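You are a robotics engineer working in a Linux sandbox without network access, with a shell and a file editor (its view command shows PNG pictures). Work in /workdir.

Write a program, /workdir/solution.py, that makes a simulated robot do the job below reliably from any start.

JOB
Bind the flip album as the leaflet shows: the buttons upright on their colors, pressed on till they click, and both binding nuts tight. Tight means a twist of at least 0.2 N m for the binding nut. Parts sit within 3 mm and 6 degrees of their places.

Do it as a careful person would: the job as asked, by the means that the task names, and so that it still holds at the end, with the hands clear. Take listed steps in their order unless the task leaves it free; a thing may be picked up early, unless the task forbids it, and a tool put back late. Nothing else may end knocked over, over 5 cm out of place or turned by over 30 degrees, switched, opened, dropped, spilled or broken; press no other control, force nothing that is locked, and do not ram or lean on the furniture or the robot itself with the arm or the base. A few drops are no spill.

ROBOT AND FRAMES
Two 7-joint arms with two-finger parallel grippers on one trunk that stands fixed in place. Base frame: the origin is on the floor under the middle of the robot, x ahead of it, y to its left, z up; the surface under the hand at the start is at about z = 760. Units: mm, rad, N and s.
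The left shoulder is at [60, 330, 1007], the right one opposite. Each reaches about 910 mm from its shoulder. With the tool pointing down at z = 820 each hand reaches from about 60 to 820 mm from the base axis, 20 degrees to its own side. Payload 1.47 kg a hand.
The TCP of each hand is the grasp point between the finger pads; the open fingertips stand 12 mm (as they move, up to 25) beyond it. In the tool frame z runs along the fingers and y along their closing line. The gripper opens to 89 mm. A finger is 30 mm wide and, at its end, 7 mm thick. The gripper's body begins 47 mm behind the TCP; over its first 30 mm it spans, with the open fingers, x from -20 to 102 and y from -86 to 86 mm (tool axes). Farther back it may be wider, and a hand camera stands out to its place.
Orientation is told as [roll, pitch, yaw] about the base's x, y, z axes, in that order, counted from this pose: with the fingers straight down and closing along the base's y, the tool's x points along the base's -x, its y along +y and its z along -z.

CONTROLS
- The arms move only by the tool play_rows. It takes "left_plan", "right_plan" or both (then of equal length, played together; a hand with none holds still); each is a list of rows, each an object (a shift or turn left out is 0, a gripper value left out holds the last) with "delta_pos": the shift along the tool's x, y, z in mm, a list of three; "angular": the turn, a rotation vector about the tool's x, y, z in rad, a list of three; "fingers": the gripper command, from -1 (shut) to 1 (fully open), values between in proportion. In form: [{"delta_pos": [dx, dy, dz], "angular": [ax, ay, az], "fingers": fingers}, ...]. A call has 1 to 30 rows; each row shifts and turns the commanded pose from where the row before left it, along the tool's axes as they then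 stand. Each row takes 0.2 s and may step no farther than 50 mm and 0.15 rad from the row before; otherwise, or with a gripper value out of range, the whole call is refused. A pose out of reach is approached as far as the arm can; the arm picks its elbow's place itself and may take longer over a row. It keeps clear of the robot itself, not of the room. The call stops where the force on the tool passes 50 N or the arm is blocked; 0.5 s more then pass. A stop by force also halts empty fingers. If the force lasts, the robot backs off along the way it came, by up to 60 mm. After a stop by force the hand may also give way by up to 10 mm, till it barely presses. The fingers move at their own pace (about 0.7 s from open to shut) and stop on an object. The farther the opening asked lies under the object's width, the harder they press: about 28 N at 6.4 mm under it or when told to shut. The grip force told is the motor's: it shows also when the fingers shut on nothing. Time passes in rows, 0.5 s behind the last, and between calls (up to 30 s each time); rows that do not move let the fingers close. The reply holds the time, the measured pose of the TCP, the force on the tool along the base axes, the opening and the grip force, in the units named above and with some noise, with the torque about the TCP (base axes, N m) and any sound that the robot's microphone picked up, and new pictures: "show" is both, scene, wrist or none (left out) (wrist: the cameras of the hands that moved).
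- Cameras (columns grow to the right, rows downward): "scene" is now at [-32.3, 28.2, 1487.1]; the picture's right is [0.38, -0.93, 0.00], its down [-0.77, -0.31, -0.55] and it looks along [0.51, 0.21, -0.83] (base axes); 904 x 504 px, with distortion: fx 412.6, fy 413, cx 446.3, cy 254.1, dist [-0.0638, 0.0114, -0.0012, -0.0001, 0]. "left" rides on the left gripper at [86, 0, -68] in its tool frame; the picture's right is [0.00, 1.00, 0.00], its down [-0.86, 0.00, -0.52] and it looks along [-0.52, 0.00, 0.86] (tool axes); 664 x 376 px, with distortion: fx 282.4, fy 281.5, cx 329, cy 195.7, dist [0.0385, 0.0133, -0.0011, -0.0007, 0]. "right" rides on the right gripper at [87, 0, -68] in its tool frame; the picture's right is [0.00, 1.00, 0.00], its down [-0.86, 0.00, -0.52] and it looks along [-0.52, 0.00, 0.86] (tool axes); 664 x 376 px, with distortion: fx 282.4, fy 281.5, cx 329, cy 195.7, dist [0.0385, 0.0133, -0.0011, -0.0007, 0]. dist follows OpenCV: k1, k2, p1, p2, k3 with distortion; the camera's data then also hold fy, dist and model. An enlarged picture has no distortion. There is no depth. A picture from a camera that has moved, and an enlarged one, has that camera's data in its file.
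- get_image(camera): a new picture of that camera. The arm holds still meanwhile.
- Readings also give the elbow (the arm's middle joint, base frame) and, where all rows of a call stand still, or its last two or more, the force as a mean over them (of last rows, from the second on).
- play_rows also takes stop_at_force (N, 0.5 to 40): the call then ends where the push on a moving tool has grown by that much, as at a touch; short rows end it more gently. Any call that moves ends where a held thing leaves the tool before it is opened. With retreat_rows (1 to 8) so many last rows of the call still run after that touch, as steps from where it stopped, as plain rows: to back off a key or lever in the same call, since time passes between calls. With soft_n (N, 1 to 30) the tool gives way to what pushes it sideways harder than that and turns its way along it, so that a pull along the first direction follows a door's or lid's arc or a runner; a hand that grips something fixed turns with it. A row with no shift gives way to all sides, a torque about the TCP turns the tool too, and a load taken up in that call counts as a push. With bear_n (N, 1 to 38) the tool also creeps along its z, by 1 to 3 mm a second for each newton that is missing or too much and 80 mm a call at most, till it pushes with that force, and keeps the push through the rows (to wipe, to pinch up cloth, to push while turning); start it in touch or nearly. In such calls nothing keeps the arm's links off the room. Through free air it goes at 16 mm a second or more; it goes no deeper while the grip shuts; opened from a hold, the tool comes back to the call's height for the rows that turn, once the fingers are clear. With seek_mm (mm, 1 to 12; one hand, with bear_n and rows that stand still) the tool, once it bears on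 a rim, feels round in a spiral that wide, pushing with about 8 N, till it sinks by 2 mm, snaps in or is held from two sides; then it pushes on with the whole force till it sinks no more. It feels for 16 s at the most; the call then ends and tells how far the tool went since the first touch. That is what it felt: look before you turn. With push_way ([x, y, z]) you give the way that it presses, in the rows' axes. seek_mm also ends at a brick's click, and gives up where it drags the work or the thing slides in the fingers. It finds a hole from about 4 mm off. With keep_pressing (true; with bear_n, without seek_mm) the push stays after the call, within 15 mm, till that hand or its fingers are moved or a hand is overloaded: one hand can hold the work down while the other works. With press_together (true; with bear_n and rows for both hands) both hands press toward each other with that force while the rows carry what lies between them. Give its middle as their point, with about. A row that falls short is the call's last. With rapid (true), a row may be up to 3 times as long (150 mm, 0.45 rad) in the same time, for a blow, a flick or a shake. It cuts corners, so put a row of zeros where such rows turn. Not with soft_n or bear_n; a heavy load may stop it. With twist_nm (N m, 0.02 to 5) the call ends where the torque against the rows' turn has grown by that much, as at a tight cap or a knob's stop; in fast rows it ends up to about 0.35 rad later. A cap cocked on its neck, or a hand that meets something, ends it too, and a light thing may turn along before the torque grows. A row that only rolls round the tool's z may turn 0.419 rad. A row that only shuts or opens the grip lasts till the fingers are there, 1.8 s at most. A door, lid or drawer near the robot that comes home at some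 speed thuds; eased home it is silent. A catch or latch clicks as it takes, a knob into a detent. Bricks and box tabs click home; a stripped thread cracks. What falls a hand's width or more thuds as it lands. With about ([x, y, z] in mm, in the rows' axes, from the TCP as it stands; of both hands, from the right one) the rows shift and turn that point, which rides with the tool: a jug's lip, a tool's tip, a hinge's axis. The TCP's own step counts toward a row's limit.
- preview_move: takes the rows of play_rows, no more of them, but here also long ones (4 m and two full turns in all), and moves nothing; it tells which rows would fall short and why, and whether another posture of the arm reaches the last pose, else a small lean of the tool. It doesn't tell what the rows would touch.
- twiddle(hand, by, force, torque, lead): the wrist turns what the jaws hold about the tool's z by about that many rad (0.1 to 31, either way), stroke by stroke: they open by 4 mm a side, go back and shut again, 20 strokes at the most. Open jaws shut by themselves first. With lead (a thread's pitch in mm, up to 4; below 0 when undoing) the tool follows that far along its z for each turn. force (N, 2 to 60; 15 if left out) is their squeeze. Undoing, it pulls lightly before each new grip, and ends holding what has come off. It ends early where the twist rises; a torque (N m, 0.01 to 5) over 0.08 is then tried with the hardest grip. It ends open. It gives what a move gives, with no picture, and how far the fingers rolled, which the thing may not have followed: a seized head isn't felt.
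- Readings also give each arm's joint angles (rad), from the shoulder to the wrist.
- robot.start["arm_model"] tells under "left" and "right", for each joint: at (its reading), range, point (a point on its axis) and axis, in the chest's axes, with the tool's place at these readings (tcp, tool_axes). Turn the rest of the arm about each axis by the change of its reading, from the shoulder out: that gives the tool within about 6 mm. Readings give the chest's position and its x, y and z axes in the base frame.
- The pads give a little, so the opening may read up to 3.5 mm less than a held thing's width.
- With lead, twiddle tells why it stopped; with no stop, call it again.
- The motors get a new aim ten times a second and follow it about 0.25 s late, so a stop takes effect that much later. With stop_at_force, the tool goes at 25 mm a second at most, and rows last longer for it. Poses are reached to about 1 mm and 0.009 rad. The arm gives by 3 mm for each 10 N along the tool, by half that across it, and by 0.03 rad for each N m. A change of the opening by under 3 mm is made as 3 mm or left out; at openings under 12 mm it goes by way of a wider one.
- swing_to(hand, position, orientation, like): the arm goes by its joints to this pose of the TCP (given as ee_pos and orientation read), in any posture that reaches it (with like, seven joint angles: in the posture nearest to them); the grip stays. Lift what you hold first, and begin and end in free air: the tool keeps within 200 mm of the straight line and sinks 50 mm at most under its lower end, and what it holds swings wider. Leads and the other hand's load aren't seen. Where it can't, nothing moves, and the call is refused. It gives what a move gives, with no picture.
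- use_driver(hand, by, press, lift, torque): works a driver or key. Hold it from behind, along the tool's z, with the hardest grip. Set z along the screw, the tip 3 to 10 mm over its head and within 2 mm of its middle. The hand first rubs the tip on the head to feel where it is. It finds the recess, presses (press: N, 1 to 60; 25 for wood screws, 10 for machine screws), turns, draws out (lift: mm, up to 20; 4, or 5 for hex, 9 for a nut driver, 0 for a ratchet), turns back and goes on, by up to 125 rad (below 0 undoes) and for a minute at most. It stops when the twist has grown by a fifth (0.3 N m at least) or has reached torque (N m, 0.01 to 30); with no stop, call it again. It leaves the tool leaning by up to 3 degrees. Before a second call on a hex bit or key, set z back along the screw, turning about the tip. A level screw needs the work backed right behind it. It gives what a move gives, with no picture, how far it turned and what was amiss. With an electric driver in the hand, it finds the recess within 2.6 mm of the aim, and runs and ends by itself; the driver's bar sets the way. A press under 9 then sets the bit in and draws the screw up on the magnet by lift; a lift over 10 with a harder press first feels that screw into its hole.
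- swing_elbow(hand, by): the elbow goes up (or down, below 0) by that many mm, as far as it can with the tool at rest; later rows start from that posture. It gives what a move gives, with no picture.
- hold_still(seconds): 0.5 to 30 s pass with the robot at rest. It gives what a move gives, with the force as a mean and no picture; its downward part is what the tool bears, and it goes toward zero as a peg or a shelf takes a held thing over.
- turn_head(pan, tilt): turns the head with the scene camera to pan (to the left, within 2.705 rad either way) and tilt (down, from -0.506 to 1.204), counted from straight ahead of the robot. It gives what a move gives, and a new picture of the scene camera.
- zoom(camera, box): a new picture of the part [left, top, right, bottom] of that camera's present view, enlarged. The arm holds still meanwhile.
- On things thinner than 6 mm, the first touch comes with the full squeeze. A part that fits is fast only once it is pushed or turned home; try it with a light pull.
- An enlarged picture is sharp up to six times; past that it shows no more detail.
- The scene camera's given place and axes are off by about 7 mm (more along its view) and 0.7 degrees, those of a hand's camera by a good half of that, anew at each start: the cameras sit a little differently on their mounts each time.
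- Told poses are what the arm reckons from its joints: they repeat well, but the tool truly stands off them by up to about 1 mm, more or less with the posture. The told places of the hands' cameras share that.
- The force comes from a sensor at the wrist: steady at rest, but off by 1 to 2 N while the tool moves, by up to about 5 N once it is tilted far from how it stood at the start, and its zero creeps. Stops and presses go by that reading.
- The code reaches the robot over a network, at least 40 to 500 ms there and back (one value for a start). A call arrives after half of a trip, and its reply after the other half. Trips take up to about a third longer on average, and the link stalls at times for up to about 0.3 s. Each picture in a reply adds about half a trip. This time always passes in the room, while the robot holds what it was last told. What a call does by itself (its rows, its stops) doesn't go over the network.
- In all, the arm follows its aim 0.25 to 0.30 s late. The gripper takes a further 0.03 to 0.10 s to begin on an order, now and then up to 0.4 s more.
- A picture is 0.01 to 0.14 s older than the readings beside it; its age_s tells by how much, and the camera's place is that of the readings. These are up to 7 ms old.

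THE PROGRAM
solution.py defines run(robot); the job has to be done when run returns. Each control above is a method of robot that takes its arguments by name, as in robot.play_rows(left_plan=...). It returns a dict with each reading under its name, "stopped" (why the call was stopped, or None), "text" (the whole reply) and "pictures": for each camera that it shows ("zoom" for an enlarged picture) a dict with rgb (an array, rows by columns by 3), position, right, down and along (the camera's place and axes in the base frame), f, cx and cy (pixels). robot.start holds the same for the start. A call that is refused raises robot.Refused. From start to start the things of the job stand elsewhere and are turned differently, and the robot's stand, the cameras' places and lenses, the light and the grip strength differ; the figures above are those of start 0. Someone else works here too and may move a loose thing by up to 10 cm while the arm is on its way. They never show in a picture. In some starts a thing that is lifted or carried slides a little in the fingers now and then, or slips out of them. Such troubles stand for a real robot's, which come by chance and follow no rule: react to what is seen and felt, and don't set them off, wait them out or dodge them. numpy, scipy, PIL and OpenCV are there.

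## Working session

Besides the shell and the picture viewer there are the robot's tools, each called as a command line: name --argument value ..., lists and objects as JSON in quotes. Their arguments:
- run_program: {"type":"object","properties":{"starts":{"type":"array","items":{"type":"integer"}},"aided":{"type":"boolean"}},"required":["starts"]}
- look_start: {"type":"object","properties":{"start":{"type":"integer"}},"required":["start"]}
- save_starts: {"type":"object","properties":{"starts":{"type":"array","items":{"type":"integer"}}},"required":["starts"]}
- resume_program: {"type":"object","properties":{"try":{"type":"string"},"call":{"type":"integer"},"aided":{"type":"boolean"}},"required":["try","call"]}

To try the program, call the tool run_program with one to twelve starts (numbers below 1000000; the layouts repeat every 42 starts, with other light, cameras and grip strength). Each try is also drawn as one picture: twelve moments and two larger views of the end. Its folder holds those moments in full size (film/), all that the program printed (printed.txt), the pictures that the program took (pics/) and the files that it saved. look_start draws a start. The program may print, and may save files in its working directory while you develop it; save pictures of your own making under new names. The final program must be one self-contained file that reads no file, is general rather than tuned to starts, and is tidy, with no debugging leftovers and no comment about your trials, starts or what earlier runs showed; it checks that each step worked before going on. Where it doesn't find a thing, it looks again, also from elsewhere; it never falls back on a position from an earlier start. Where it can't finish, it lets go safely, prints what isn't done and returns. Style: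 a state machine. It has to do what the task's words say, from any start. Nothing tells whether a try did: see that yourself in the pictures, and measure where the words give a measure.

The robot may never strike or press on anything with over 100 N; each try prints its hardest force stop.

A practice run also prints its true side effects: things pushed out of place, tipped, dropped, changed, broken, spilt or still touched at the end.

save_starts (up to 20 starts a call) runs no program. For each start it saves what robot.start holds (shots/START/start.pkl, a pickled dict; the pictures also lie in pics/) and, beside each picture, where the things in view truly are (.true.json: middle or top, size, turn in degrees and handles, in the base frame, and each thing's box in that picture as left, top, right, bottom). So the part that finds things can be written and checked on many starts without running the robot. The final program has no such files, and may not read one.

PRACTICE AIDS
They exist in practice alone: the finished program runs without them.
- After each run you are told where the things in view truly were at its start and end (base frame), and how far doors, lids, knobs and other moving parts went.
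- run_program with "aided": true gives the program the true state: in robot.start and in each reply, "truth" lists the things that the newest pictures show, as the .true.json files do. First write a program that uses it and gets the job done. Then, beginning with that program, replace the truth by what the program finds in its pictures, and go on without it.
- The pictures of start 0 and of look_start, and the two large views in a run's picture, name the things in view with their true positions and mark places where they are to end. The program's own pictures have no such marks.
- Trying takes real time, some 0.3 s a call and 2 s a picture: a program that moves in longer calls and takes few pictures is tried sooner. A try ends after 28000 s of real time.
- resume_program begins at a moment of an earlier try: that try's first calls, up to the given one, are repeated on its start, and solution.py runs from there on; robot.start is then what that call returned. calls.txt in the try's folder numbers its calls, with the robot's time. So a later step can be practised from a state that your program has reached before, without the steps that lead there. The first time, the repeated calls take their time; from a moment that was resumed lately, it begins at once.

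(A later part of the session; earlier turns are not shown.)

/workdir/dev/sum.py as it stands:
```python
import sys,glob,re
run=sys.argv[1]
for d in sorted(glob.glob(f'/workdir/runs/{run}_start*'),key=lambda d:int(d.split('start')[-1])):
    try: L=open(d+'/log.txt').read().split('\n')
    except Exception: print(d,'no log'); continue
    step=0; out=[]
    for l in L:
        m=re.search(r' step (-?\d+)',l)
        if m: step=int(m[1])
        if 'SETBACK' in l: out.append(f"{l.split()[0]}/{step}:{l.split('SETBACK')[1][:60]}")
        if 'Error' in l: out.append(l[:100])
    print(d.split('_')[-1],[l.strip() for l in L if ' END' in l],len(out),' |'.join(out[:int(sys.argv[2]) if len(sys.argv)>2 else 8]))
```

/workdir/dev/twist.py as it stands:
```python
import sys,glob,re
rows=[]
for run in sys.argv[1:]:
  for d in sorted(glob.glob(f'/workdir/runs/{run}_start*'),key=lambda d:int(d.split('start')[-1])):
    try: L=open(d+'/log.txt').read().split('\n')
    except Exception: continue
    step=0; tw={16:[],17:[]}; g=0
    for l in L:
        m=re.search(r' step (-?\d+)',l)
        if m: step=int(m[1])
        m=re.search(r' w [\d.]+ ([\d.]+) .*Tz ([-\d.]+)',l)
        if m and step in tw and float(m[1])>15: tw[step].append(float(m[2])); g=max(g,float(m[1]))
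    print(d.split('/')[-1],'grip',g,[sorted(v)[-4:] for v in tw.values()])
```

run_program --starts '[111,112,113,126,127,128,129,130,131,132,133,134]' --aided true

```text
start 111: the program ran to its end; ended at 1331 s after 560 calls; force stops 0; side effects: none; picture: runs/059_start111/film.png
truly, at the start (base frame, mm): spacer strip middle [487.0, -90.0, 778.0], turned -90.0 degrees; green album page middle [523.0, 395.0, 779.0], turned -90.0 degrees; spacer strip middle [531.0, -90.0, 778.0], turned -90.0 degrees; cream album page middle [627.0, 550.0, 779.0], turned -90.0 degrees; spacer strip middle [575.0, -90.0, 778.0], turned -90.0 degrees; purple album page middle [523.0, 65.0, 779.0], turned -90.0 degrees; spacer strip middle [619.0, -90.0, 778.0], turned -90.0 degrees; orange album page middle [523.0, 550.0, 779.0], turned -90.0 degrees; spacer strip middle [663.0, -90.0, 778.0], turned -90.0 degrees; album front cover middle [627.0, 395.0, 778.0], turned -90.0 degrees; washer middle [495.0, 260.0, 776.0], turned -90.0 degrees; washer middle [495.0, 200.0, 776.0], turned -90.0 degrees; pumpkin button middle [453.0, 140.0, 769.0], turned -58.0 degrees; ghost button middle [707.0, 102.0, 765.0], turned -57.0 degrees; cat button middle [637.0, 294.0, 771.0], turned 101.0 degrees; bat button middle [530.0, 203.0, 771.0], turned 161.0 degrees
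truly, at the end (base frame, mm): spacer strip middle [595.0, 230.0, 808.0], turned -90.0 degrees; green album page middle [575.0, 230.0, 791.0], turned -90.0 degrees; spacer strip middle [595.0, 230.0, 800.0], turned -90.0 degrees; cream album page middle [575.0, 230.0, 799.0], turned -91.0 degrees; spacer strip middle [595.0, 230.0, 784.0], turned -91.0 degrees; purple album page middle [575.0, 230.0, 807.0], turned -90.0 degrees; spacer strip middle [595.0, 230.0, 792.0], turned -90.0 degrees; orange album page middle [575.0, 230.0, 815.0], turned -90.0 degrees; spacer strip middle [595.0, 230.0, 816.0], turned -90.0 degrees; album front cover middle [576.0, 230.0, 822.0], turned -91.0 degrees; washer middle [595.0, 270.0, 823.0], turned 50.0 degrees; washer middle [595.0, 190.0, 823.0], turned 43.0 degrees; pumpkin button middle [563.0, 272.0, 827.0], turned -90.0 degrees; ghost button middle [563.0, 244.0, 827.0], turned -91.0 degrees; cat button middle [562.0, 216.0, 827.0], turned -90.0 degrees; bat button middle [562.0, 188.0, 827.0], turned -92.0 degrees
The album is bound.

start 112: the program ran to its end; ended at 1446 s after 598 calls; force stops 0; side effects: none; picture: runs/059_start112/film.png
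truly, at the start (base frame, mm): spacer strip middle [487.0, -140.0, 778.0], turned -90.0 degrees; green album page middle [523.0, 345.0, 779.0], turned -90.0 degrees; spacer strip middle [531.0, -140.0, 778.0], turned -90.0 degrees; cream album page middle [627.0, 500.0, 779.0], turned -90.0 degrees; spacer strip middle [575.0, -140.0, 778.0], turned -90.0 degrees; purple album page middle [523.0, 15.0, 779.0], turned -90.0 degrees; spacer strip middle [619.0, -140.0, 778.0], turned -90.0 degrees; orange album page middle [523.0, 500.0, 779.0], turned -90.0 degrees; spacer strip middle [663.0, -140.0, 778.0], turned -90.0 degrees; album front cover middle [627.0, 345.0, 778.0], turned -90.0 degrees; washer middle [495.0, 210.0, 776.0], turned -90.0 degrees; washer middle [495.0, 150.0, 776.0], turned -90.0 degrees; pumpkin button middle [457.0, -7.0, 770.0], turned 29.0 degrees; ghost button middle [673.0, 30.0, 771.0], turned -22.0 degrees; cat button middle [471.0, -231.0, 769.0], turned -117.0 degrees; bat button middle [698.0, 118.0, 768.0], turned 145.0 degrees
truly, at the end (base frame, mm): spacer strip middle [595.0, 180.0, 808.0], turned -91.0 degrees; green album page middle [575.0, 180.0, 791.0], turned -91.0 degrees; spacer strip middle [595.0, 180.0, 800.0], turned -91.0 degrees; cream album page middle [575.0, 180.0, 799.0], turned -91.0 degrees; spacer strip middle [595.0, 180.0, 784.0], turned -90.0 degrees; purple album page middle [575.0, 180.0, 807.0], turned -91.0 degrees; spacer strip middle [595.0, 180.0, 792.0], turned 89.0 degrees; orange album page middle [575.0, 180.0, 815.0], turned -90.0 degrees; spacer strip middle [595.0, 180.0, 816.0], turned -90.0 degrees; album front cover middle [576.0, 180.0, 822.0], turned -91.0 degrees; washer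 middle [596.0, 220.0, 823.0], turned -117.0 degrees; washer middle [595.0, 140.0, 823.0], turned 59.0 degrees; pumpkin button middle [563.0, 222.0, 827.0], turned -90.0 degrees; ghost button middle [563.0, 194.0, 827.0], turned -91.0 degrees; cat button middle [562.0, 166.0, 827.0], turned -91.0 degrees; bat button middle [562.0, 138.0, 827.0], turned -91.0 degrees
The album is bound.

start 113: the program ran to its end; ended at 1457 s after 587 calls; force stops 0; side effects: none; picture: runs/059_start113/film.png
truly, at the start (base frame, mm): spacer strip middle [487.0, -240.0, 778.0], turned -90.0 degrees; green album page middle [523.0, 245.0, 779.0], turned -90.0 degrees; spacer strip middle [531.0, -240.0, 778.0], turned -90.0 degrees; cream album page middle [627.0, 400.0, 779.0], turned -90.0 degrees; spacer strip middle [575.0, -240.0, 778.0], turned -90.0 degrees; purple album page middle [523.0, -85.0, 779.0], turned -90.0 degrees; spacer strip middle [619.0, -240.0, 778.0], turned -90.0 degrees; orange album page middle [523.0, 400.0, 779.0], turned -90.0 degrees; spacer strip middle [663.0, -240.0, 778.0], turned -90.0 degrees; album front cover middle [627.0, 245.0, 778.0], turned -90.0 degrees; washer middle [495.0, 110.0, 776.0], turned -90.0 degrees; washer middle [495.0, 50.0, 776.0], turned -90.0 degrees; pumpkin button middle [702.0, 177.0, 765.0], turned -39.0 degrees; ghost button middle [697.0, 225.0, 768.0], turned 149.0 degrees; cat button middle [591.0, -6.0, 771.0], turned 135.0 degrees; bat button middle [642.0, -144.0, 771.0], turned 7.0 degrees
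truly, at the end (base frame, mm): spacer strip middle [595.0, 80.0, 816.0], turned -90.0 degrees; green album page middle [576.0, 80.0, 791.0], turned -90.0 degrees; spacer strip middle [595.0, 79.0, 800.0], turned -90.0 degrees; cream album page middle [576.0, 80.0, 799.0], turned -91.0 degrees; spacer strip middle [596.0, 80.0, 784.0], turned -90.0 degrees; purple album page middle [575.0, 80.0, 807.0], turned -90.0 degrees; spacer strip middle [596.0, 80.0, 792.0], turned -90.0 degrees; orange album page middle [575.0, 79.0, 815.0], turned -90.0 degrees; spacer strip middle [596.0, 79.0, 808.0], turned -90.0 degrees; album front cover middle [576.0, 79.0, 822.0], turned -90.0 degrees; washer middle [596.0, 119.0, 823.0], turned 50.0 degrees; washer middle [595.0, 40.0, 823.0], turned 60.0 degrees; pumpkin button middle [563.0, 121.0, 827.0], turned -91.0 degrees; ghost button middle [563.0, 93.0, 827.0], turned -90.0 degrees; cat button middle [563.0, 65.0, 827.0], turned -90.0 degrees; bat button middle [563.0, 37.0, 827.0], turned -90.0 degrees
The album is bound.

start 126: the program ran to its end; ended at 1222 s after 511 calls; force stops 0; side effects: none; picture: runs/059_start126/film.png
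truly, at the start (base frame, mm): spacer strip middle [387.0, -140.0, 778.0], turned -90.0 degrees; green album page middle [423.0, 345.0, 779.0], turned -90.0 degrees; spacer strip middle [431.0, -140.0, 778.0], turned -90.0 degrees; cream album page middle [527.0, 500.0, 779.0], turned -90.0 degrees; spacer strip middle [475.0, -140.0, 778.0], turned -90.0 degrees; purple album page middle [423.0, 15.0, 779.0], turned -90.0 degrees; spacer strip middle [519.0, -140.0, 778.0], turned -90.0 degrees; orange album page middle [423.0, 500.0, 779.0], turned -90.0 degrees; spacer strip middle [563.0, -140.0, 778.0], turned -90.0 degrees; album front cover middle [527.0, 345.0, 778.0], turned -90.0 degrees; washer middle [395.0, 210.0, 776.0], turned -90.0 degrees; washer middle [395.0, 150.0, 776.0], turned -90.0 degrees; pumpkin button middle [354.0, 18.0, 769.0], turned -111.0 degrees; ghost button middle [606.0, 75.0, 765.0], turned 5.0 degrees; cat button middle [552.0, -6.0, 771.0], turned 70.0 degrees; bat button middle [584.0, 306.0, 771.0], turned 86.0 degrees
truly, at the end (base frame, mm): spacer strip middle [495.0, 180.0, 816.0], turned -90.0 degrees; green album page middle [475.0, 181.0, 791.0], turned -90.0 degrees; spacer strip middle [495.0, 181.0, 800.0], turned -90.0 degrees; cream album page middle [475.0, 180.0, 799.0], turned -90.0 degrees; spacer strip middle [495.0, 181.0, 784.0], turned -90.0 degrees; purple album page middle [475.0, 180.0, 807.0], turned -90.0 degrees; spacer strip middle [495.0, 180.0, 792.0], turned -90.0 degrees; orange album page middle [475.0, 180.0, 815.0], turned -90.0 degrees; spacer strip middle [495.0, 181.0, 808.0], turned -90.0 degrees; album front cover middle [475.0, 180.0, 822.0], turned -90.0 degrees; washer middle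 [495.0, 220.0, 823.0], turned 45.0 degrees; washer middle [495.0, 140.0, 823.0], turned 49.0 degrees; pumpkin button middle [462.0, 222.0, 827.0], turned -91.0 degrees; ghost button middle [462.0, 194.0, 827.0], turned -91.0 degrees; cat button middle [462.0, 166.0, 827.0], turned -91.0 degrees; bat button middle [462.0, 138.0, 827.0], turned -91.0 degrees
The album is bound.

start 127: the program ran to its end; ended at 1508 s after 621 calls; force stops 0; side effects: none; picture: runs/059_start127/film.png
truly, at the start (base frame, mm): spacer strip middle [387.0, -140.0, 778.0], turned -90.0 degrees; green album page middle [423.0, 345.0, 779.0], turned -90.0 degrees; spacer strip middle [431.0, -140.0, 778.0], turned -90.0 degrees; cream album page middle [527.0, 500.0, 779.0], turned -90.0 degrees; spacer strip middle [475.0, -140.0, 778.0], turned -90.0 degrees; purple album page middle [423.0, 15.0, 779.0], turned -90.0 degrees; spacer strip middle [519.0, -140.0, 778.0], turned -90.0 degrees; orange album page middle [423.0, 500.0, 779.0], turned -90.0 degrees; spacer strip middle [563.0, -140.0, 778.0], turned -90.0 degrees; album front cover middle [527.0, 345.0, 778.0], turned -90.0 degrees; washer middle [395.0, 210.0, 776.0], turned -90.0 degrees; washer middle [395.0, 150.0, 776.0], turned -90.0 degrees; pumpkin button middle [508.0, 73.0, 771.0], turned 131.0 degrees; ghost button middle [582.0, -20.0, 771.0], turned 95.0 degrees; cat button middle [601.0, 102.0, 768.0], turned 57.0 degrees; bat button middle [593.0, 43.0, 770.0], turned -15.0 degrees
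truly, at the end (base frame, mm): spacer strip middle [496.0, 181.0, 816.0], turned -90.0 degrees; green album page middle [476.0, 181.0, 791.0], turned -90.0 degrees; spacer strip middle [496.0, 181.0, 800.0], turned -90.0 degrees; cream album page middle [476.0, 181.0, 799.0], turned -90.0 degrees; spacer strip middle [496.0, 180.0, 784.0], turned -90.0 degrees; purple album page middle [476.0, 181.0, 807.0], turned -90.0 degrees; spacer strip middle [496.0, 181.0, 792.0], turned -90.0 degrees; orange album page middle [476.0, 181.0, 815.0], turned -90.0 degrees; spacer strip middle [496.0, 181.0, 808.0], turned -90.0 degrees; album front cover middle [476.0, 181.0, 822.0], turned -90.0 degrees; washer middle [496.0, 221.0, 823.0], turned 12.0 degrees; washer middle [496.0, 141.0, 823.0], turned 30.0 degrees; pumpkin button middle [462.0, 222.0, 827.0], turned -89.0 degrees; ghost button middle [462.0, 194.0, 827.0], turned -88.0 degrees; cat button middle [463.0, 166.0, 827.0], turned -90.0 degrees; bat button middle [463.0, 138.0, 827.0], turned -91.0 degrees
The album is bound.

start 128: the program ran to its end; ended at 1328 s after 558 calls; force stops 0; side effects: none; picture: runs/059_start128/film.png
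truly, at the start (base frame, mm): spacer strip middle [387.0, -240.0, 778.0], turned -90.0 degrees; green album page middle [423.0, 245.0, 779.0], turned -90.0 degrees; spacer strip middle [431.0, -240.0, 778.0], turned -90.0 degrees; cream album page middle [527.0, 400.0, 779.0], turned -90.0 degrees; spacer strip middle [475.0, -240.0, 778.0], turned -90.0 degrees; purple album page middle [423.0, -85.0, 779.0], turned -90.0 degrees; spacer strip middle [519.0, -240.0, 778.0], turned -90.0 degrees; orange album page middle [423.0, 400.0, 779.0], turned -90.0 degrees; spacer strip middle [563.0, -240.0, 778.0], turned -90.0 degrees; album front cover middle [527.0, 245.0, 778.0], turned -90.0 degrees; washer middle [395.0, 110.0, 776.0], turned -90.0 degrees; washer middle [395.0, 50.0, 776.0], turned -90.0 degrees; pumpkin button middle [609.0, -39.0, 765.0], turned -71.0 degrees; ghost button middle [355.0, 55.0, 769.0], turned 27.0 degrees; cat button middle [517.0, -64.0, 771.0], turned 171.0 degrees; bat button middle [595.0, 204.0, 769.0], turned 8.0 degrees
truly, at the end (base frame, mm): spacer strip middle [495.0, 79.0, 816.0], turned -90.0 degrees; green album page middle [475.0, 78.0, 791.0], turned -90.0 degrees; spacer strip middle [495.0, 79.0, 800.0], turned -90.0 degrees; cream album page middle [475.0, 79.0, 799.0], turned -90.0 degrees; spacer strip middle [495.0, 78.0, 784.0], turned -90.0 degrees; purple album page middle [475.0, 79.0, 807.0], turned -90.0 degrees; spacer strip middle [495.0, 78.0, 792.0], turned -90.0 degrees; orange album page middle [475.0, 78.0, 815.0], turned -90.0 degrees; spacer strip middle [495.0, 78.0, 808.0], turned -90.0 degrees; album front cover middle [475.0, 78.0, 822.0], turned -90.0 degrees; washer middle [495.0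, 118.0, 823.0], turned -70.0 degrees; washer middle [494.0, 39.0, 823.0], turned 7.0 degrees; pumpkin button middle [462.0, 120.0, 827.0], turned -90.0 degrees; ghost button middle [462.0, 92.0, 827.0], turned -90.0 degrees; cat button middle [462.0, 64.0, 827.0], turned -90.0 degrees; bat button middle [462.0, 36.0, 827.0], turned -90.0 degrees
The album is bound.

start 129: the program ran to its end; ended at 1581 s after 628 calls; force stops 0; side effects: none; picture: runs/059_start129/film.png
truly, at the start (base frame, mm): spacer strip middle [337.0, -90.0, 778.0], turned -90.0 degrees; green album page middle [373.0, 395.0, 779.0], turned -90.0 degrees; spacer strip middle [381.0, -90.0, 778.0], turned -90.0 degrees; cream album page middle [477.0, 550.0, 779.0], turned -90.0 degrees; spacer strip middle [425.0, -90.0, 778.0], turned -90.0 degrees; purple album page middle [373.0, 65.0, 779.0], turned -90.0 degrees; spacer strip middle [469.0, -90.0, 778.0], turned -90.0 degrees; orange album page middle [373.0, 550.0, 779.0], turned -90.0 degrees; spacer strip middle [513.0, -90.0, 778.0], turned -90.0 degrees; album front cover middle [477.0, 395.0, 778.0], turned -90.0 degrees; washer middle [345.0, 260.0, 776.0], turned -90.0 degrees; washer middle [345.0, 200.0, 776.0], turned -90.0 degrees; pumpkin button middle [467.0, 93.0, 771.0], turned -131.0 degrees; ghost button middle [543.0, 88.0, 770.0], turned 115.0 degrees; cat button middle [547.0, 250.0, 768.0], turned -12.0 degrees; bat button middle [505.0, 271.0, 771.0], turned 57.0 degrees
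truly, at the end (base frame, mm): spacer strip middle [445.0, 229.0, 816.0], turned -90.0 degrees; green album page middle [425.0, 229.0, 791.0], turned -90.0 degrees; spacer strip middle [445.0, 229.0, 800.0], turned -90.0 degrees; cream album page middle [425.0, 230.0, 799.0], turned -90.0 degrees; spacer strip middle [445.0, 230.0, 784.0], turned -90.0 degrees; purple album page middle [426.0, 230.0, 807.0], turned -91.0 degrees; spacer strip middle [445.0, 230.0, 792.0], turned -90.0 degrees; orange album page middle [425.0, 230.0, 815.0], turned -91.0 degrees; spacer strip middle [445.0, 229.0, 808.0], turned -91.0 degrees; album front cover middle [425.0, 230.0, 822.0], turned -90.0 degrees; washer middle [445.0, 269.0, 823.0], turned 54.0 degrees; washer middle [445.0, 190.0, 823.0], turned -16.0 degrees; pumpkin button middle [412.0, 272.0, 827.0], turned -90.0 degrees; ghost button middle [412.0, 244.0, 827.0], turned -90.0 degrees; cat button middle [412.0, 216.0, 827.0], turned -90.0 degrees; bat button middle [411.0, 188.0, 827.0], turned -91.0 degrees
The album is bound.

start 130: the program ran to its end; ended at 1131 s after 541 calls; force stops 0; side effects: none; picture: runs/059_start130/film.png
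truly, at the start (base frame, mm): spacer strip middle [387.0, -90.0, 778.0], turned -90.0 degrees; green album page middle [423.0, 395.0, 779.0], turned -90.0 degrees; spacer strip middle [431.0, -90.0, 778.0], turned -90.0 degrees; cream album page middle [527.0, 550.0, 779.0], turned -90.0 degrees; spacer strip middle [475.0, -90.0, 778.0], turned -90.0 degrees; purple album page middle [423.0, 65.0, 779.0], turned -90.0 degrees; spacer strip middle [519.0, -90.0, 778.0], turned -90.0 degrees; orange album page middle [423.0, 550.0, 779.0], turned -90.0 degrees; spacer strip middle [563.0, -90.0, 778.0], turned -90.0 degrees; album front cover middle [527.0, 395.0, 778.0], turned -90.0 degrees; washer middle [395.0, 260.0, 776.0], turned -90.0 degrees; washer middle [395.0, 200.0, 776.0], turned -90.0 degrees; pumpkin button middle [388.0, 300.0, 771.0], turned -39.0 degrees; ghost button middle [604.0, 252.0, 765.0], turned 1.0 degrees; cat button middle [549.0, 252.0, 771.0], turned -47.0 degrees; bat button middle [589.0, 37.0, 771.0], turned 146.0 degrees
truly, at the end (base frame, mm): spacer strip middle [495.0, 231.0, 816.0], turned -90.0 degrees; green album page middle [475.0, 230.0, 791.0], turned -90.0 degrees; spacer strip middle [495.0, 230.0, 800.0], turned -90.0 degrees; cream album page middle [475.0, 230.0, 799.0], turned -90.0 degrees; spacer strip middle [495.0, 230.0, 784.0], turned -91.0 degrees; purple album page middle [475.0, 231.0, 807.0], turned -90.0 degrees; spacer strip middle [495.0, 230.0, 792.0], turned -90.0 degrees; orange album page middle [475.0, 231.0, 815.0], turned -90.0 degrees; spacer strip middle [495.0, 230.0, 808.0], turned -90.0 degrees; album front cover middle [475.0, 230.0, 822.0], turned -90.0 degrees; washer middle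 [496.0, 270.0, 823.0], turned 52.0 degrees; washer middle [495.0, 190.0, 823.0], turned 53.0 degrees; pumpkin button middle [463.0, 273.0, 827.0], turned -90.0 degrees; ghost button middle [462.0, 245.0, 827.0], turned -90.0 degrees; cat button middle [462.0, 217.0, 827.0], turned -91.0 degrees; bat button middle [462.0, 189.0, 827.0], turned -90.0 degrees
The album is bound.

start 131: the program ran to its end; ended at 1659 s after 648 calls; force stops 0; side effects: none; picture: runs/059_start131/film.png
truly, at the start (base frame, mm): spacer strip middle [537.0, -240.0, 778.0], turned -90.0 degrees; green album page middle [573.0, 245.0, 779.0], turned -90.0 degrees; spacer strip middle [581.0, -240.0, 778.0], turned -90.0 degrees; cream album page middle [677.0, 400.0, 779.0], turned -90.0 degrees; spacer strip middle [625.0, -240.0, 778.0], turned -90.0 degrees; purple album page middle [573.0, -85.0, 779.0], turned -90.0 degrees; spacer strip middle [669.0, -240.0, 778.0], turned -90.0 degrees; orange album page middle [573.0, 400.0, 779.0], turned -90.0 degrees; spacer strip middle [713.0, -240.0, 778.0], turned -90.0 degrees; album front cover middle [677.0, 245.0, 778.0], turned -90.0 degrees; washer middle [545.0, 110.0, 776.0], turned -90.0 degrees; washer middle [545.0, 50.0, 776.0], turned -90.0 degrees; pumpkin button middle [503.0, -193.0, 768.0], turned -24.0 degrees; ghost button middle [725.0, 3.0, 771.0], turned 40.0 degrees; cat button middle [632.0, -36.0, 771.0], turned -51.0 degrees; bat button middle [755.0, -300.0, 765.0], turned -137.0 degrees
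truly, at the end (base frame, mm): spacer strip middle [645.0, 79.0, 816.0], turned 89.0 degrees; green album page middle [625.0, 80.0, 791.0], turned -91.0 degrees; spacer strip middle [645.0, 79.0, 800.0], turned 89.0 degrees; cream album page middle [625.0, 80.0, 799.0], turned -90.0 degrees; spacer strip middle [645.0, 79.0, 784.0], turned 90.0 degrees; purple album page middle [625.0, 80.0, 807.0], turned -91.0 degrees; spacer strip middle [645.0, 79.0, 792.0], turned 89.0 degrees; orange album page middle [625.0, 79.0, 815.0], turned -91.0 degrees; spacer strip middle [645.0, 79.0, 808.0], turned 89.0 degrees; album front cover middle [625.0, 79.0, 822.0], turned -90.0 degrees; washer middle [645.0, 119.0, 823.0], turned 171.0 degrees; washer middle [644.0, 39.0, 823.0], turned 50.0 degrees; pumpkin button middle [612.0, 121.0, 827.0], turned -89.0 degrees; ghost button middle [612.0, 93.0, 827.0], turned -90.0 degrees; cat button middle [612.0, 65.0, 827.0], turned -90.0 degrees; bat button middle [612.0, 37.0, 827.0], turned -90.0 degrees
The album is bound.

start 132: the program ran to its end; ended at 1311 s after 631 calls; force stops 0; side effects: none; picture: runs/059_start132/film.png
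truly, at the start (base frame, mm): spacer strip middle [437.0, -140.0, 778.0], turned -90.0 degrees; green album page middle [473.0, 345.0, 779.0], turned -90.0 degrees; spacer strip middle [481.0, -140.0, 778.0], turned -90.0 degrees; cream album page middle [577.0, 500.0, 779.0], turned -90.0 degrees; spacer strip middle [525.0, -140.0, 778.0], turned -90.0 degrees; purple album page middle [473.0, 15.0, 779.0], turned -90.0 degrees; spacer strip middle [569.0, -140.0, 778.0], turned -90.0 degrees; orange album page middle [473.0, 500.0, 779.0], turned -90.0 degrees; spacer strip middle [613.0, -140.0, 778.0], turned -90.0 degrees; album front cover middle [577.0, 345.0, 778.0], turned -90.0 degrees; washer middle [445.0, 210.0, 776.0], turned -90.0 degrees; washer middle [445.0, 150.0, 776.0], turned -90.0 degrees; pumpkin button middle [570.0, -3.0, 771.0], turned -147.0 degrees; ghost button middle [523.0, -229.0, 769.0], turned 67.0 degrees; cat button middle [419.0, -52.0, 771.0], turned -81.0 degrees; bat button middle [531.0, 100.0, 771.0], turned 104.0 degrees
truly, at the end (base frame, mm): spacer strip middle [545.0, 179.0, 816.0], turned -91.0 degrees; green album page middle [525.0, 178.0, 791.0], turned -91.0 degrees; spacer strip middle [545.0, 179.0, 800.0], turned -91.0 degrees; cream album page middle [525.0, 179.0, 799.0], turned -91.0 degrees; spacer strip middle [545.0, 179.0, 784.0], turned -91.0 degrees; purple album page middle [525.0, 179.0, 807.0], turned -91.0 degrees; spacer strip middle [545.0, 179.0, 792.0], turned -91.0 degrees; orange album page middle [525.0, 179.0, 815.0], turned -91.0 degrees; spacer strip middle [545.0, 179.0, 808.0], turned -91.0 degrees; album front cover middle [525.0, 178.0, 822.0], turned -91.0 degrees; washer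 middle [546.0, 218.0, 823.0], turned -39.0 degrees; washer middle [544.0, 139.0, 823.0], turned 49.0 degrees; pumpkin button middle [513.0, 221.0, 827.0], turned -90.0 degrees; ghost button middle [512.0, 193.0, 827.0], turned -91.0 degrees; cat button middle [512.0, 165.0, 827.0], turned -91.0 degrees; bat button middle [511.0, 137.0, 827.0], turned -91.0 degrees
The album is bound.

start 133: the program ran to its end; ended at 1481 s after 571 calls; force stops 0; side effects: none; picture: runs/059_start133/film.png
truly, at the start (base frame, mm): spacer strip middle [487.0, -340.0, 778.0], turned -90.0 degrees; green album page middle [523.0, 145.0, 779.0], turned -90.0 degrees; spacer strip middle [531.0, -340.0, 778.0], turned -90.0 degrees; cream album page middle [627.0, 300.0, 779.0], turned -90.0 degrees; spacer strip middle [575.0, -340.0, 778.0], turned -90.0 degrees; purple album page middle [523.0, -185.0, 779.0], turned -90.0 degrees; spacer strip middle [619.0, -340.0, 778.0], turned -90.0 degrees; orange album page middle [523.0, 300.0, 779.0], turned -90.0 degrees; spacer strip middle [663.0, -340.0, 778.0], turned -90.0 degrees; album front cover middle [627.0, 145.0, 778.0], turned -90.0 degrees; washer middle [495.0, 10.0, 776.0], turned -90.0 degrees; washer middle [495.0, -50.0, 776.0], turned -90.0 degrees; pumpkin button middle [694.0, -181.0, 770.0], turned 145.0 degrees; ghost button middle [457.0, -162.0, 770.0], turned 45.0 degrees; cat button middle [585.0, -212.0, 771.0], turned 28.0 degrees; bat button middle [694.0, -109.0, 770.0], turned -102.0 degrees
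truly, at the end (base frame, mm): spacer strip middle [595.0, -20.0, 816.0], turned -90.0 degrees; green album page middle [575.0, -20.0, 791.0], turned -90.0 degrees; spacer strip middle [595.0, -20.0, 800.0], turned -90.0 degrees; cream album page middle [575.0, -20.0, 799.0], turned -90.0 degrees; spacer strip middle [596.0, -20.0, 784.0], turned -90.0 degrees; purple album page middle [575.0, -20.0, 807.0], turned -90.0 degrees; spacer strip middle [595.0, -20.0, 792.0], turned -90.0 degrees; orange album page middle [575.0, -20.0, 815.0], turned -90.0 degrees; spacer strip middle [595.0, -20.0, 808.0], turned -90.0 degrees; album front cover middle [576.0, -20.0, 822.0], turned -91.0 degrees; washer middle [595.0, 20.0, 823.0], turned -69.0 degrees; washer middle [594.0, -60.0, 823.0], turned 2.0 degrees; pumpkin button middle [563.0, 22.0, 826.0], turned -91.0 degrees; ghost button middle [563.0, -6.0, 826.0], turned -91.0 degrees; cat button middle [562.0, -34.0, 826.0], turned -90.0 degrees; bat button middle [562.0, -62.0, 826.0], turned -91.0 degrees
The album is bound.

start 134: the program ran to its end; ended at 1217 s after 530 calls; force stops 0; side effects: none; picture: runs/059_start134/film.png
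truly, at the start (base frame, mm): spacer strip middle [387.0, -90.0, 778.0], turned -90.0 degrees; green album page middle [423.0, 395.0, 779.0], turned -90.0 degrees; spacer strip middle [431.0, -90.0, 778.0], turned -90.0 degrees; cream album page middle [527.0, 550.0, 779.0], turned -90.0 degrees; spacer strip middle [475.0, -90.0, 778.0], turned -90.0 degrees; purple album page middle [423.0, 65.0, 779.0], turned -90.0 degrees; spacer strip middle [519.0, -90.0, 778.0], turned -90.0 degrees; orange album page middle [423.0, 550.0, 779.0], turned -90.0 degrees; spacer strip middle [563.0, -90.0, 778.0], turned -90.0 degrees; album front cover middle [527.0, 395.0, 778.0], turned -90.0 degrees; washer middle [395.0, 260.0, 776.0], turned -90.0 degrees; washer middle [395.0, 200.0, 776.0], turned -90.0 degrees; pumpkin button middle [516.0, 59.0, 771.0], turned 174.0 degrees; ghost button middle [571.0, 34.0, 771.0], turned 103.0 degrees; cat button middle [548.0, 176.0, 771.0], turned 65.0 degrees; bat button middle [432.0, 212.0, 771.0], turned 94.0 degrees
truly, at the end (base frame, mm): spacer strip middle [495.0, 230.0, 816.0], turned -91.0 degrees; green album page middle [475.0, 230.0, 791.0], turned -91.0 degrees; spacer strip middle [495.0, 230.0, 800.0], turned -91.0 degrees; cream album page middle [475.0, 230.0, 799.0], turned -91.0 degrees; spacer strip middle [495.0, 230.0, 784.0], turned -91.0 degrees; purple album page middle [476.0, 230.0, 807.0], turned -90.0 degrees; spacer strip middle [495.0, 230.0, 792.0], turned -91.0 degrees; orange album page middle [475.0, 229.0, 815.0], turned -90.0 degrees; spacer strip middle [496.0, 230.0, 808.0], turned -90.0 degrees; album front cover middle [476.0, 230.0, 822.0], turned -90.0 degrees; washer middle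 [496.0, 270.0, 823.0], turned 49.0 degrees; washer middle [495.0, 189.0, 823.0], turned 8.0 degrees; pumpkin button middle [463.0, 272.0, 827.0], turned -89.0 degrees; ghost button middle [463.0, 244.0, 827.0], turned -90.0 degrees; cat button middle [463.0, 216.0, 827.0], turned -90.0 degrees; bat button middle [462.0, 188.0, 827.0], turned -90.0 degrees
The album is bound.
```

```bash
cd /workdir && ls && cp -r src dev/src_059 && wc -l src/* && cat build.sh && python dev/sum.py 059 20 | head -120
```

```text
build.sh
dev
pics
runs
shots
solution.py
src
start0
    75 src/00_head.py
    66 src/10_geometry.py
    93 src/15_outline.py
   182 src/20_view.py
   247 src/30_parts.py
   104 src/35_bench.py
   303 src/40_survey.py
   334 src/50_hand.py
   174 src/60_plan.py
   556 src/70_job.py
  2134 total
#!/bin/bash
cd /workdir
cat src/[0-9]*.py > solution.py
[ "$1" = final ] || cat dev/wrap.py >> solution.py
python -c "import ast;ast.parse(open('solution.py').read())"
start111 ['1330.4 END 18'] 2 461.9/8: the fingers met something over the spacer |470.0/8: the spacer is not where it was seen
start112 ['1445.8 END 18'] 0 
start113 ['1457.0 END 18'] 2 859.7/13: the bat button slipped out of the fingers |860.4/13: stopped in row 1 (right hand): the held thing left the tool
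start126 ['1221.5 END 18'] 1 549.5/11: the ghost button slipped out of the fingers
start127 ['1507.4 END 18'] 6 554.5/11: the fingers did not get hold of the ghost button |564.6/11: the ghost button is not where it was seen |749.1/13: the bat button is not where it was seen |816.5/13: the fingers did not get hold of the bat button |836.2/13: the fingers did not get hold of the bat button |874.9/13: the fingers did not get hold of the bat button
start128 ['1327.4 END 18'] 0 
start129 ['1580.8 END 18'] 8 641.1/12: the cat button is not where it was seen |689.4/12: the cat button is not where it was seen |718.4/12: the fingers did not get hold of the cat button |739.8/12: the fingers did not get hold of the cat button |789.4/12: the fingers did not get hold of the cat button |818.6/12: the cat button is not where it was seen |866.7/12: the cat button is not where it was seen |909.8/12: the fingers did not get hold of the cat button
start130 ['1131.1 END 18'] 1 435.0/10: the button has slid in the fingers
start131 ['1659.0 END 18'] 2 447.0/7: the orange page slipped out of the fingers |846.6/13: the bat button slipped out of the fingers
start132 ['1311.2 END 18'] 4 48.5/0: the spacer slipped out of the fingers |196.9/3: the cream page slipped out of the fingers |677.0/13: the button has slid in the fingers |1095.7/17: the nut slipped out of the fingers
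start133 ['1481.2 END 18'] 2 1222.6/17: the fingers met something over the nut |1251.1/17: the fingers met something over the nut
start134 ['1216.8 END 18'] 0 
```

```bash
cd /workdir && python dev/twist.py 059 | head -40
```

```text
059_start111 grip 26.5 [[0.23, 0.27, 0.3, 0.32], [0.24, 0.31, 0.31, 0.32]]
059_start112 grip 28.4 [[0.25, 0.27, 0.28, 0.33], [0.21, 0.24, 0.27, 0.29]]
059_start113 grip 28.4 [[0.23, 0.27, 0.27, 0.33], [0.24, 0.25, 0.26, 0.32]]
059_start126 grip 28.8 [[0.22, 0.25, 0.28, 0.3], [0.23, 0.25, 0.27, 0.35]]
059_start127 grip 28.6 [[0.22, 0.24, 0.27, 0.3], [0.23, 0.24, 0.24, 0.34]]
059_start128 grip 28.5 [[0.23, 0.23, 0.24, 0.31], [0.22, 0.23, 0.25, 0.25]]
059_start129 grip 28.6 [[0.23, 0.26, 0.28, 0.3], [0.25, 0.27, 0.28, 0.33]]
059_start130 grip 28.5 [[0.23, 0.25, 0.27, 0.32], [0.19, 0.22, 0.24, 0.31]]
059_start131 grip 22.6 [[0.19, 0.2, 0.23, 0.25], [0.21, 0.22, 0.25, 0.25]]
059_start132 grip 28.4 [[0.21, 0.22, 0.26, 0.34], [0.23, 0.24, 0.28, 0.29]]
059_start133 grip 28.5 [[0.25, 0.27, 0.29, 0.32], [0.3, 0.3, 0.31, 0.36]]
059_start134 grip 24.8 [[0.19, 0.2, 0.21, 0.31], [0.26, 0.27, 0.28, 0.29]]
```

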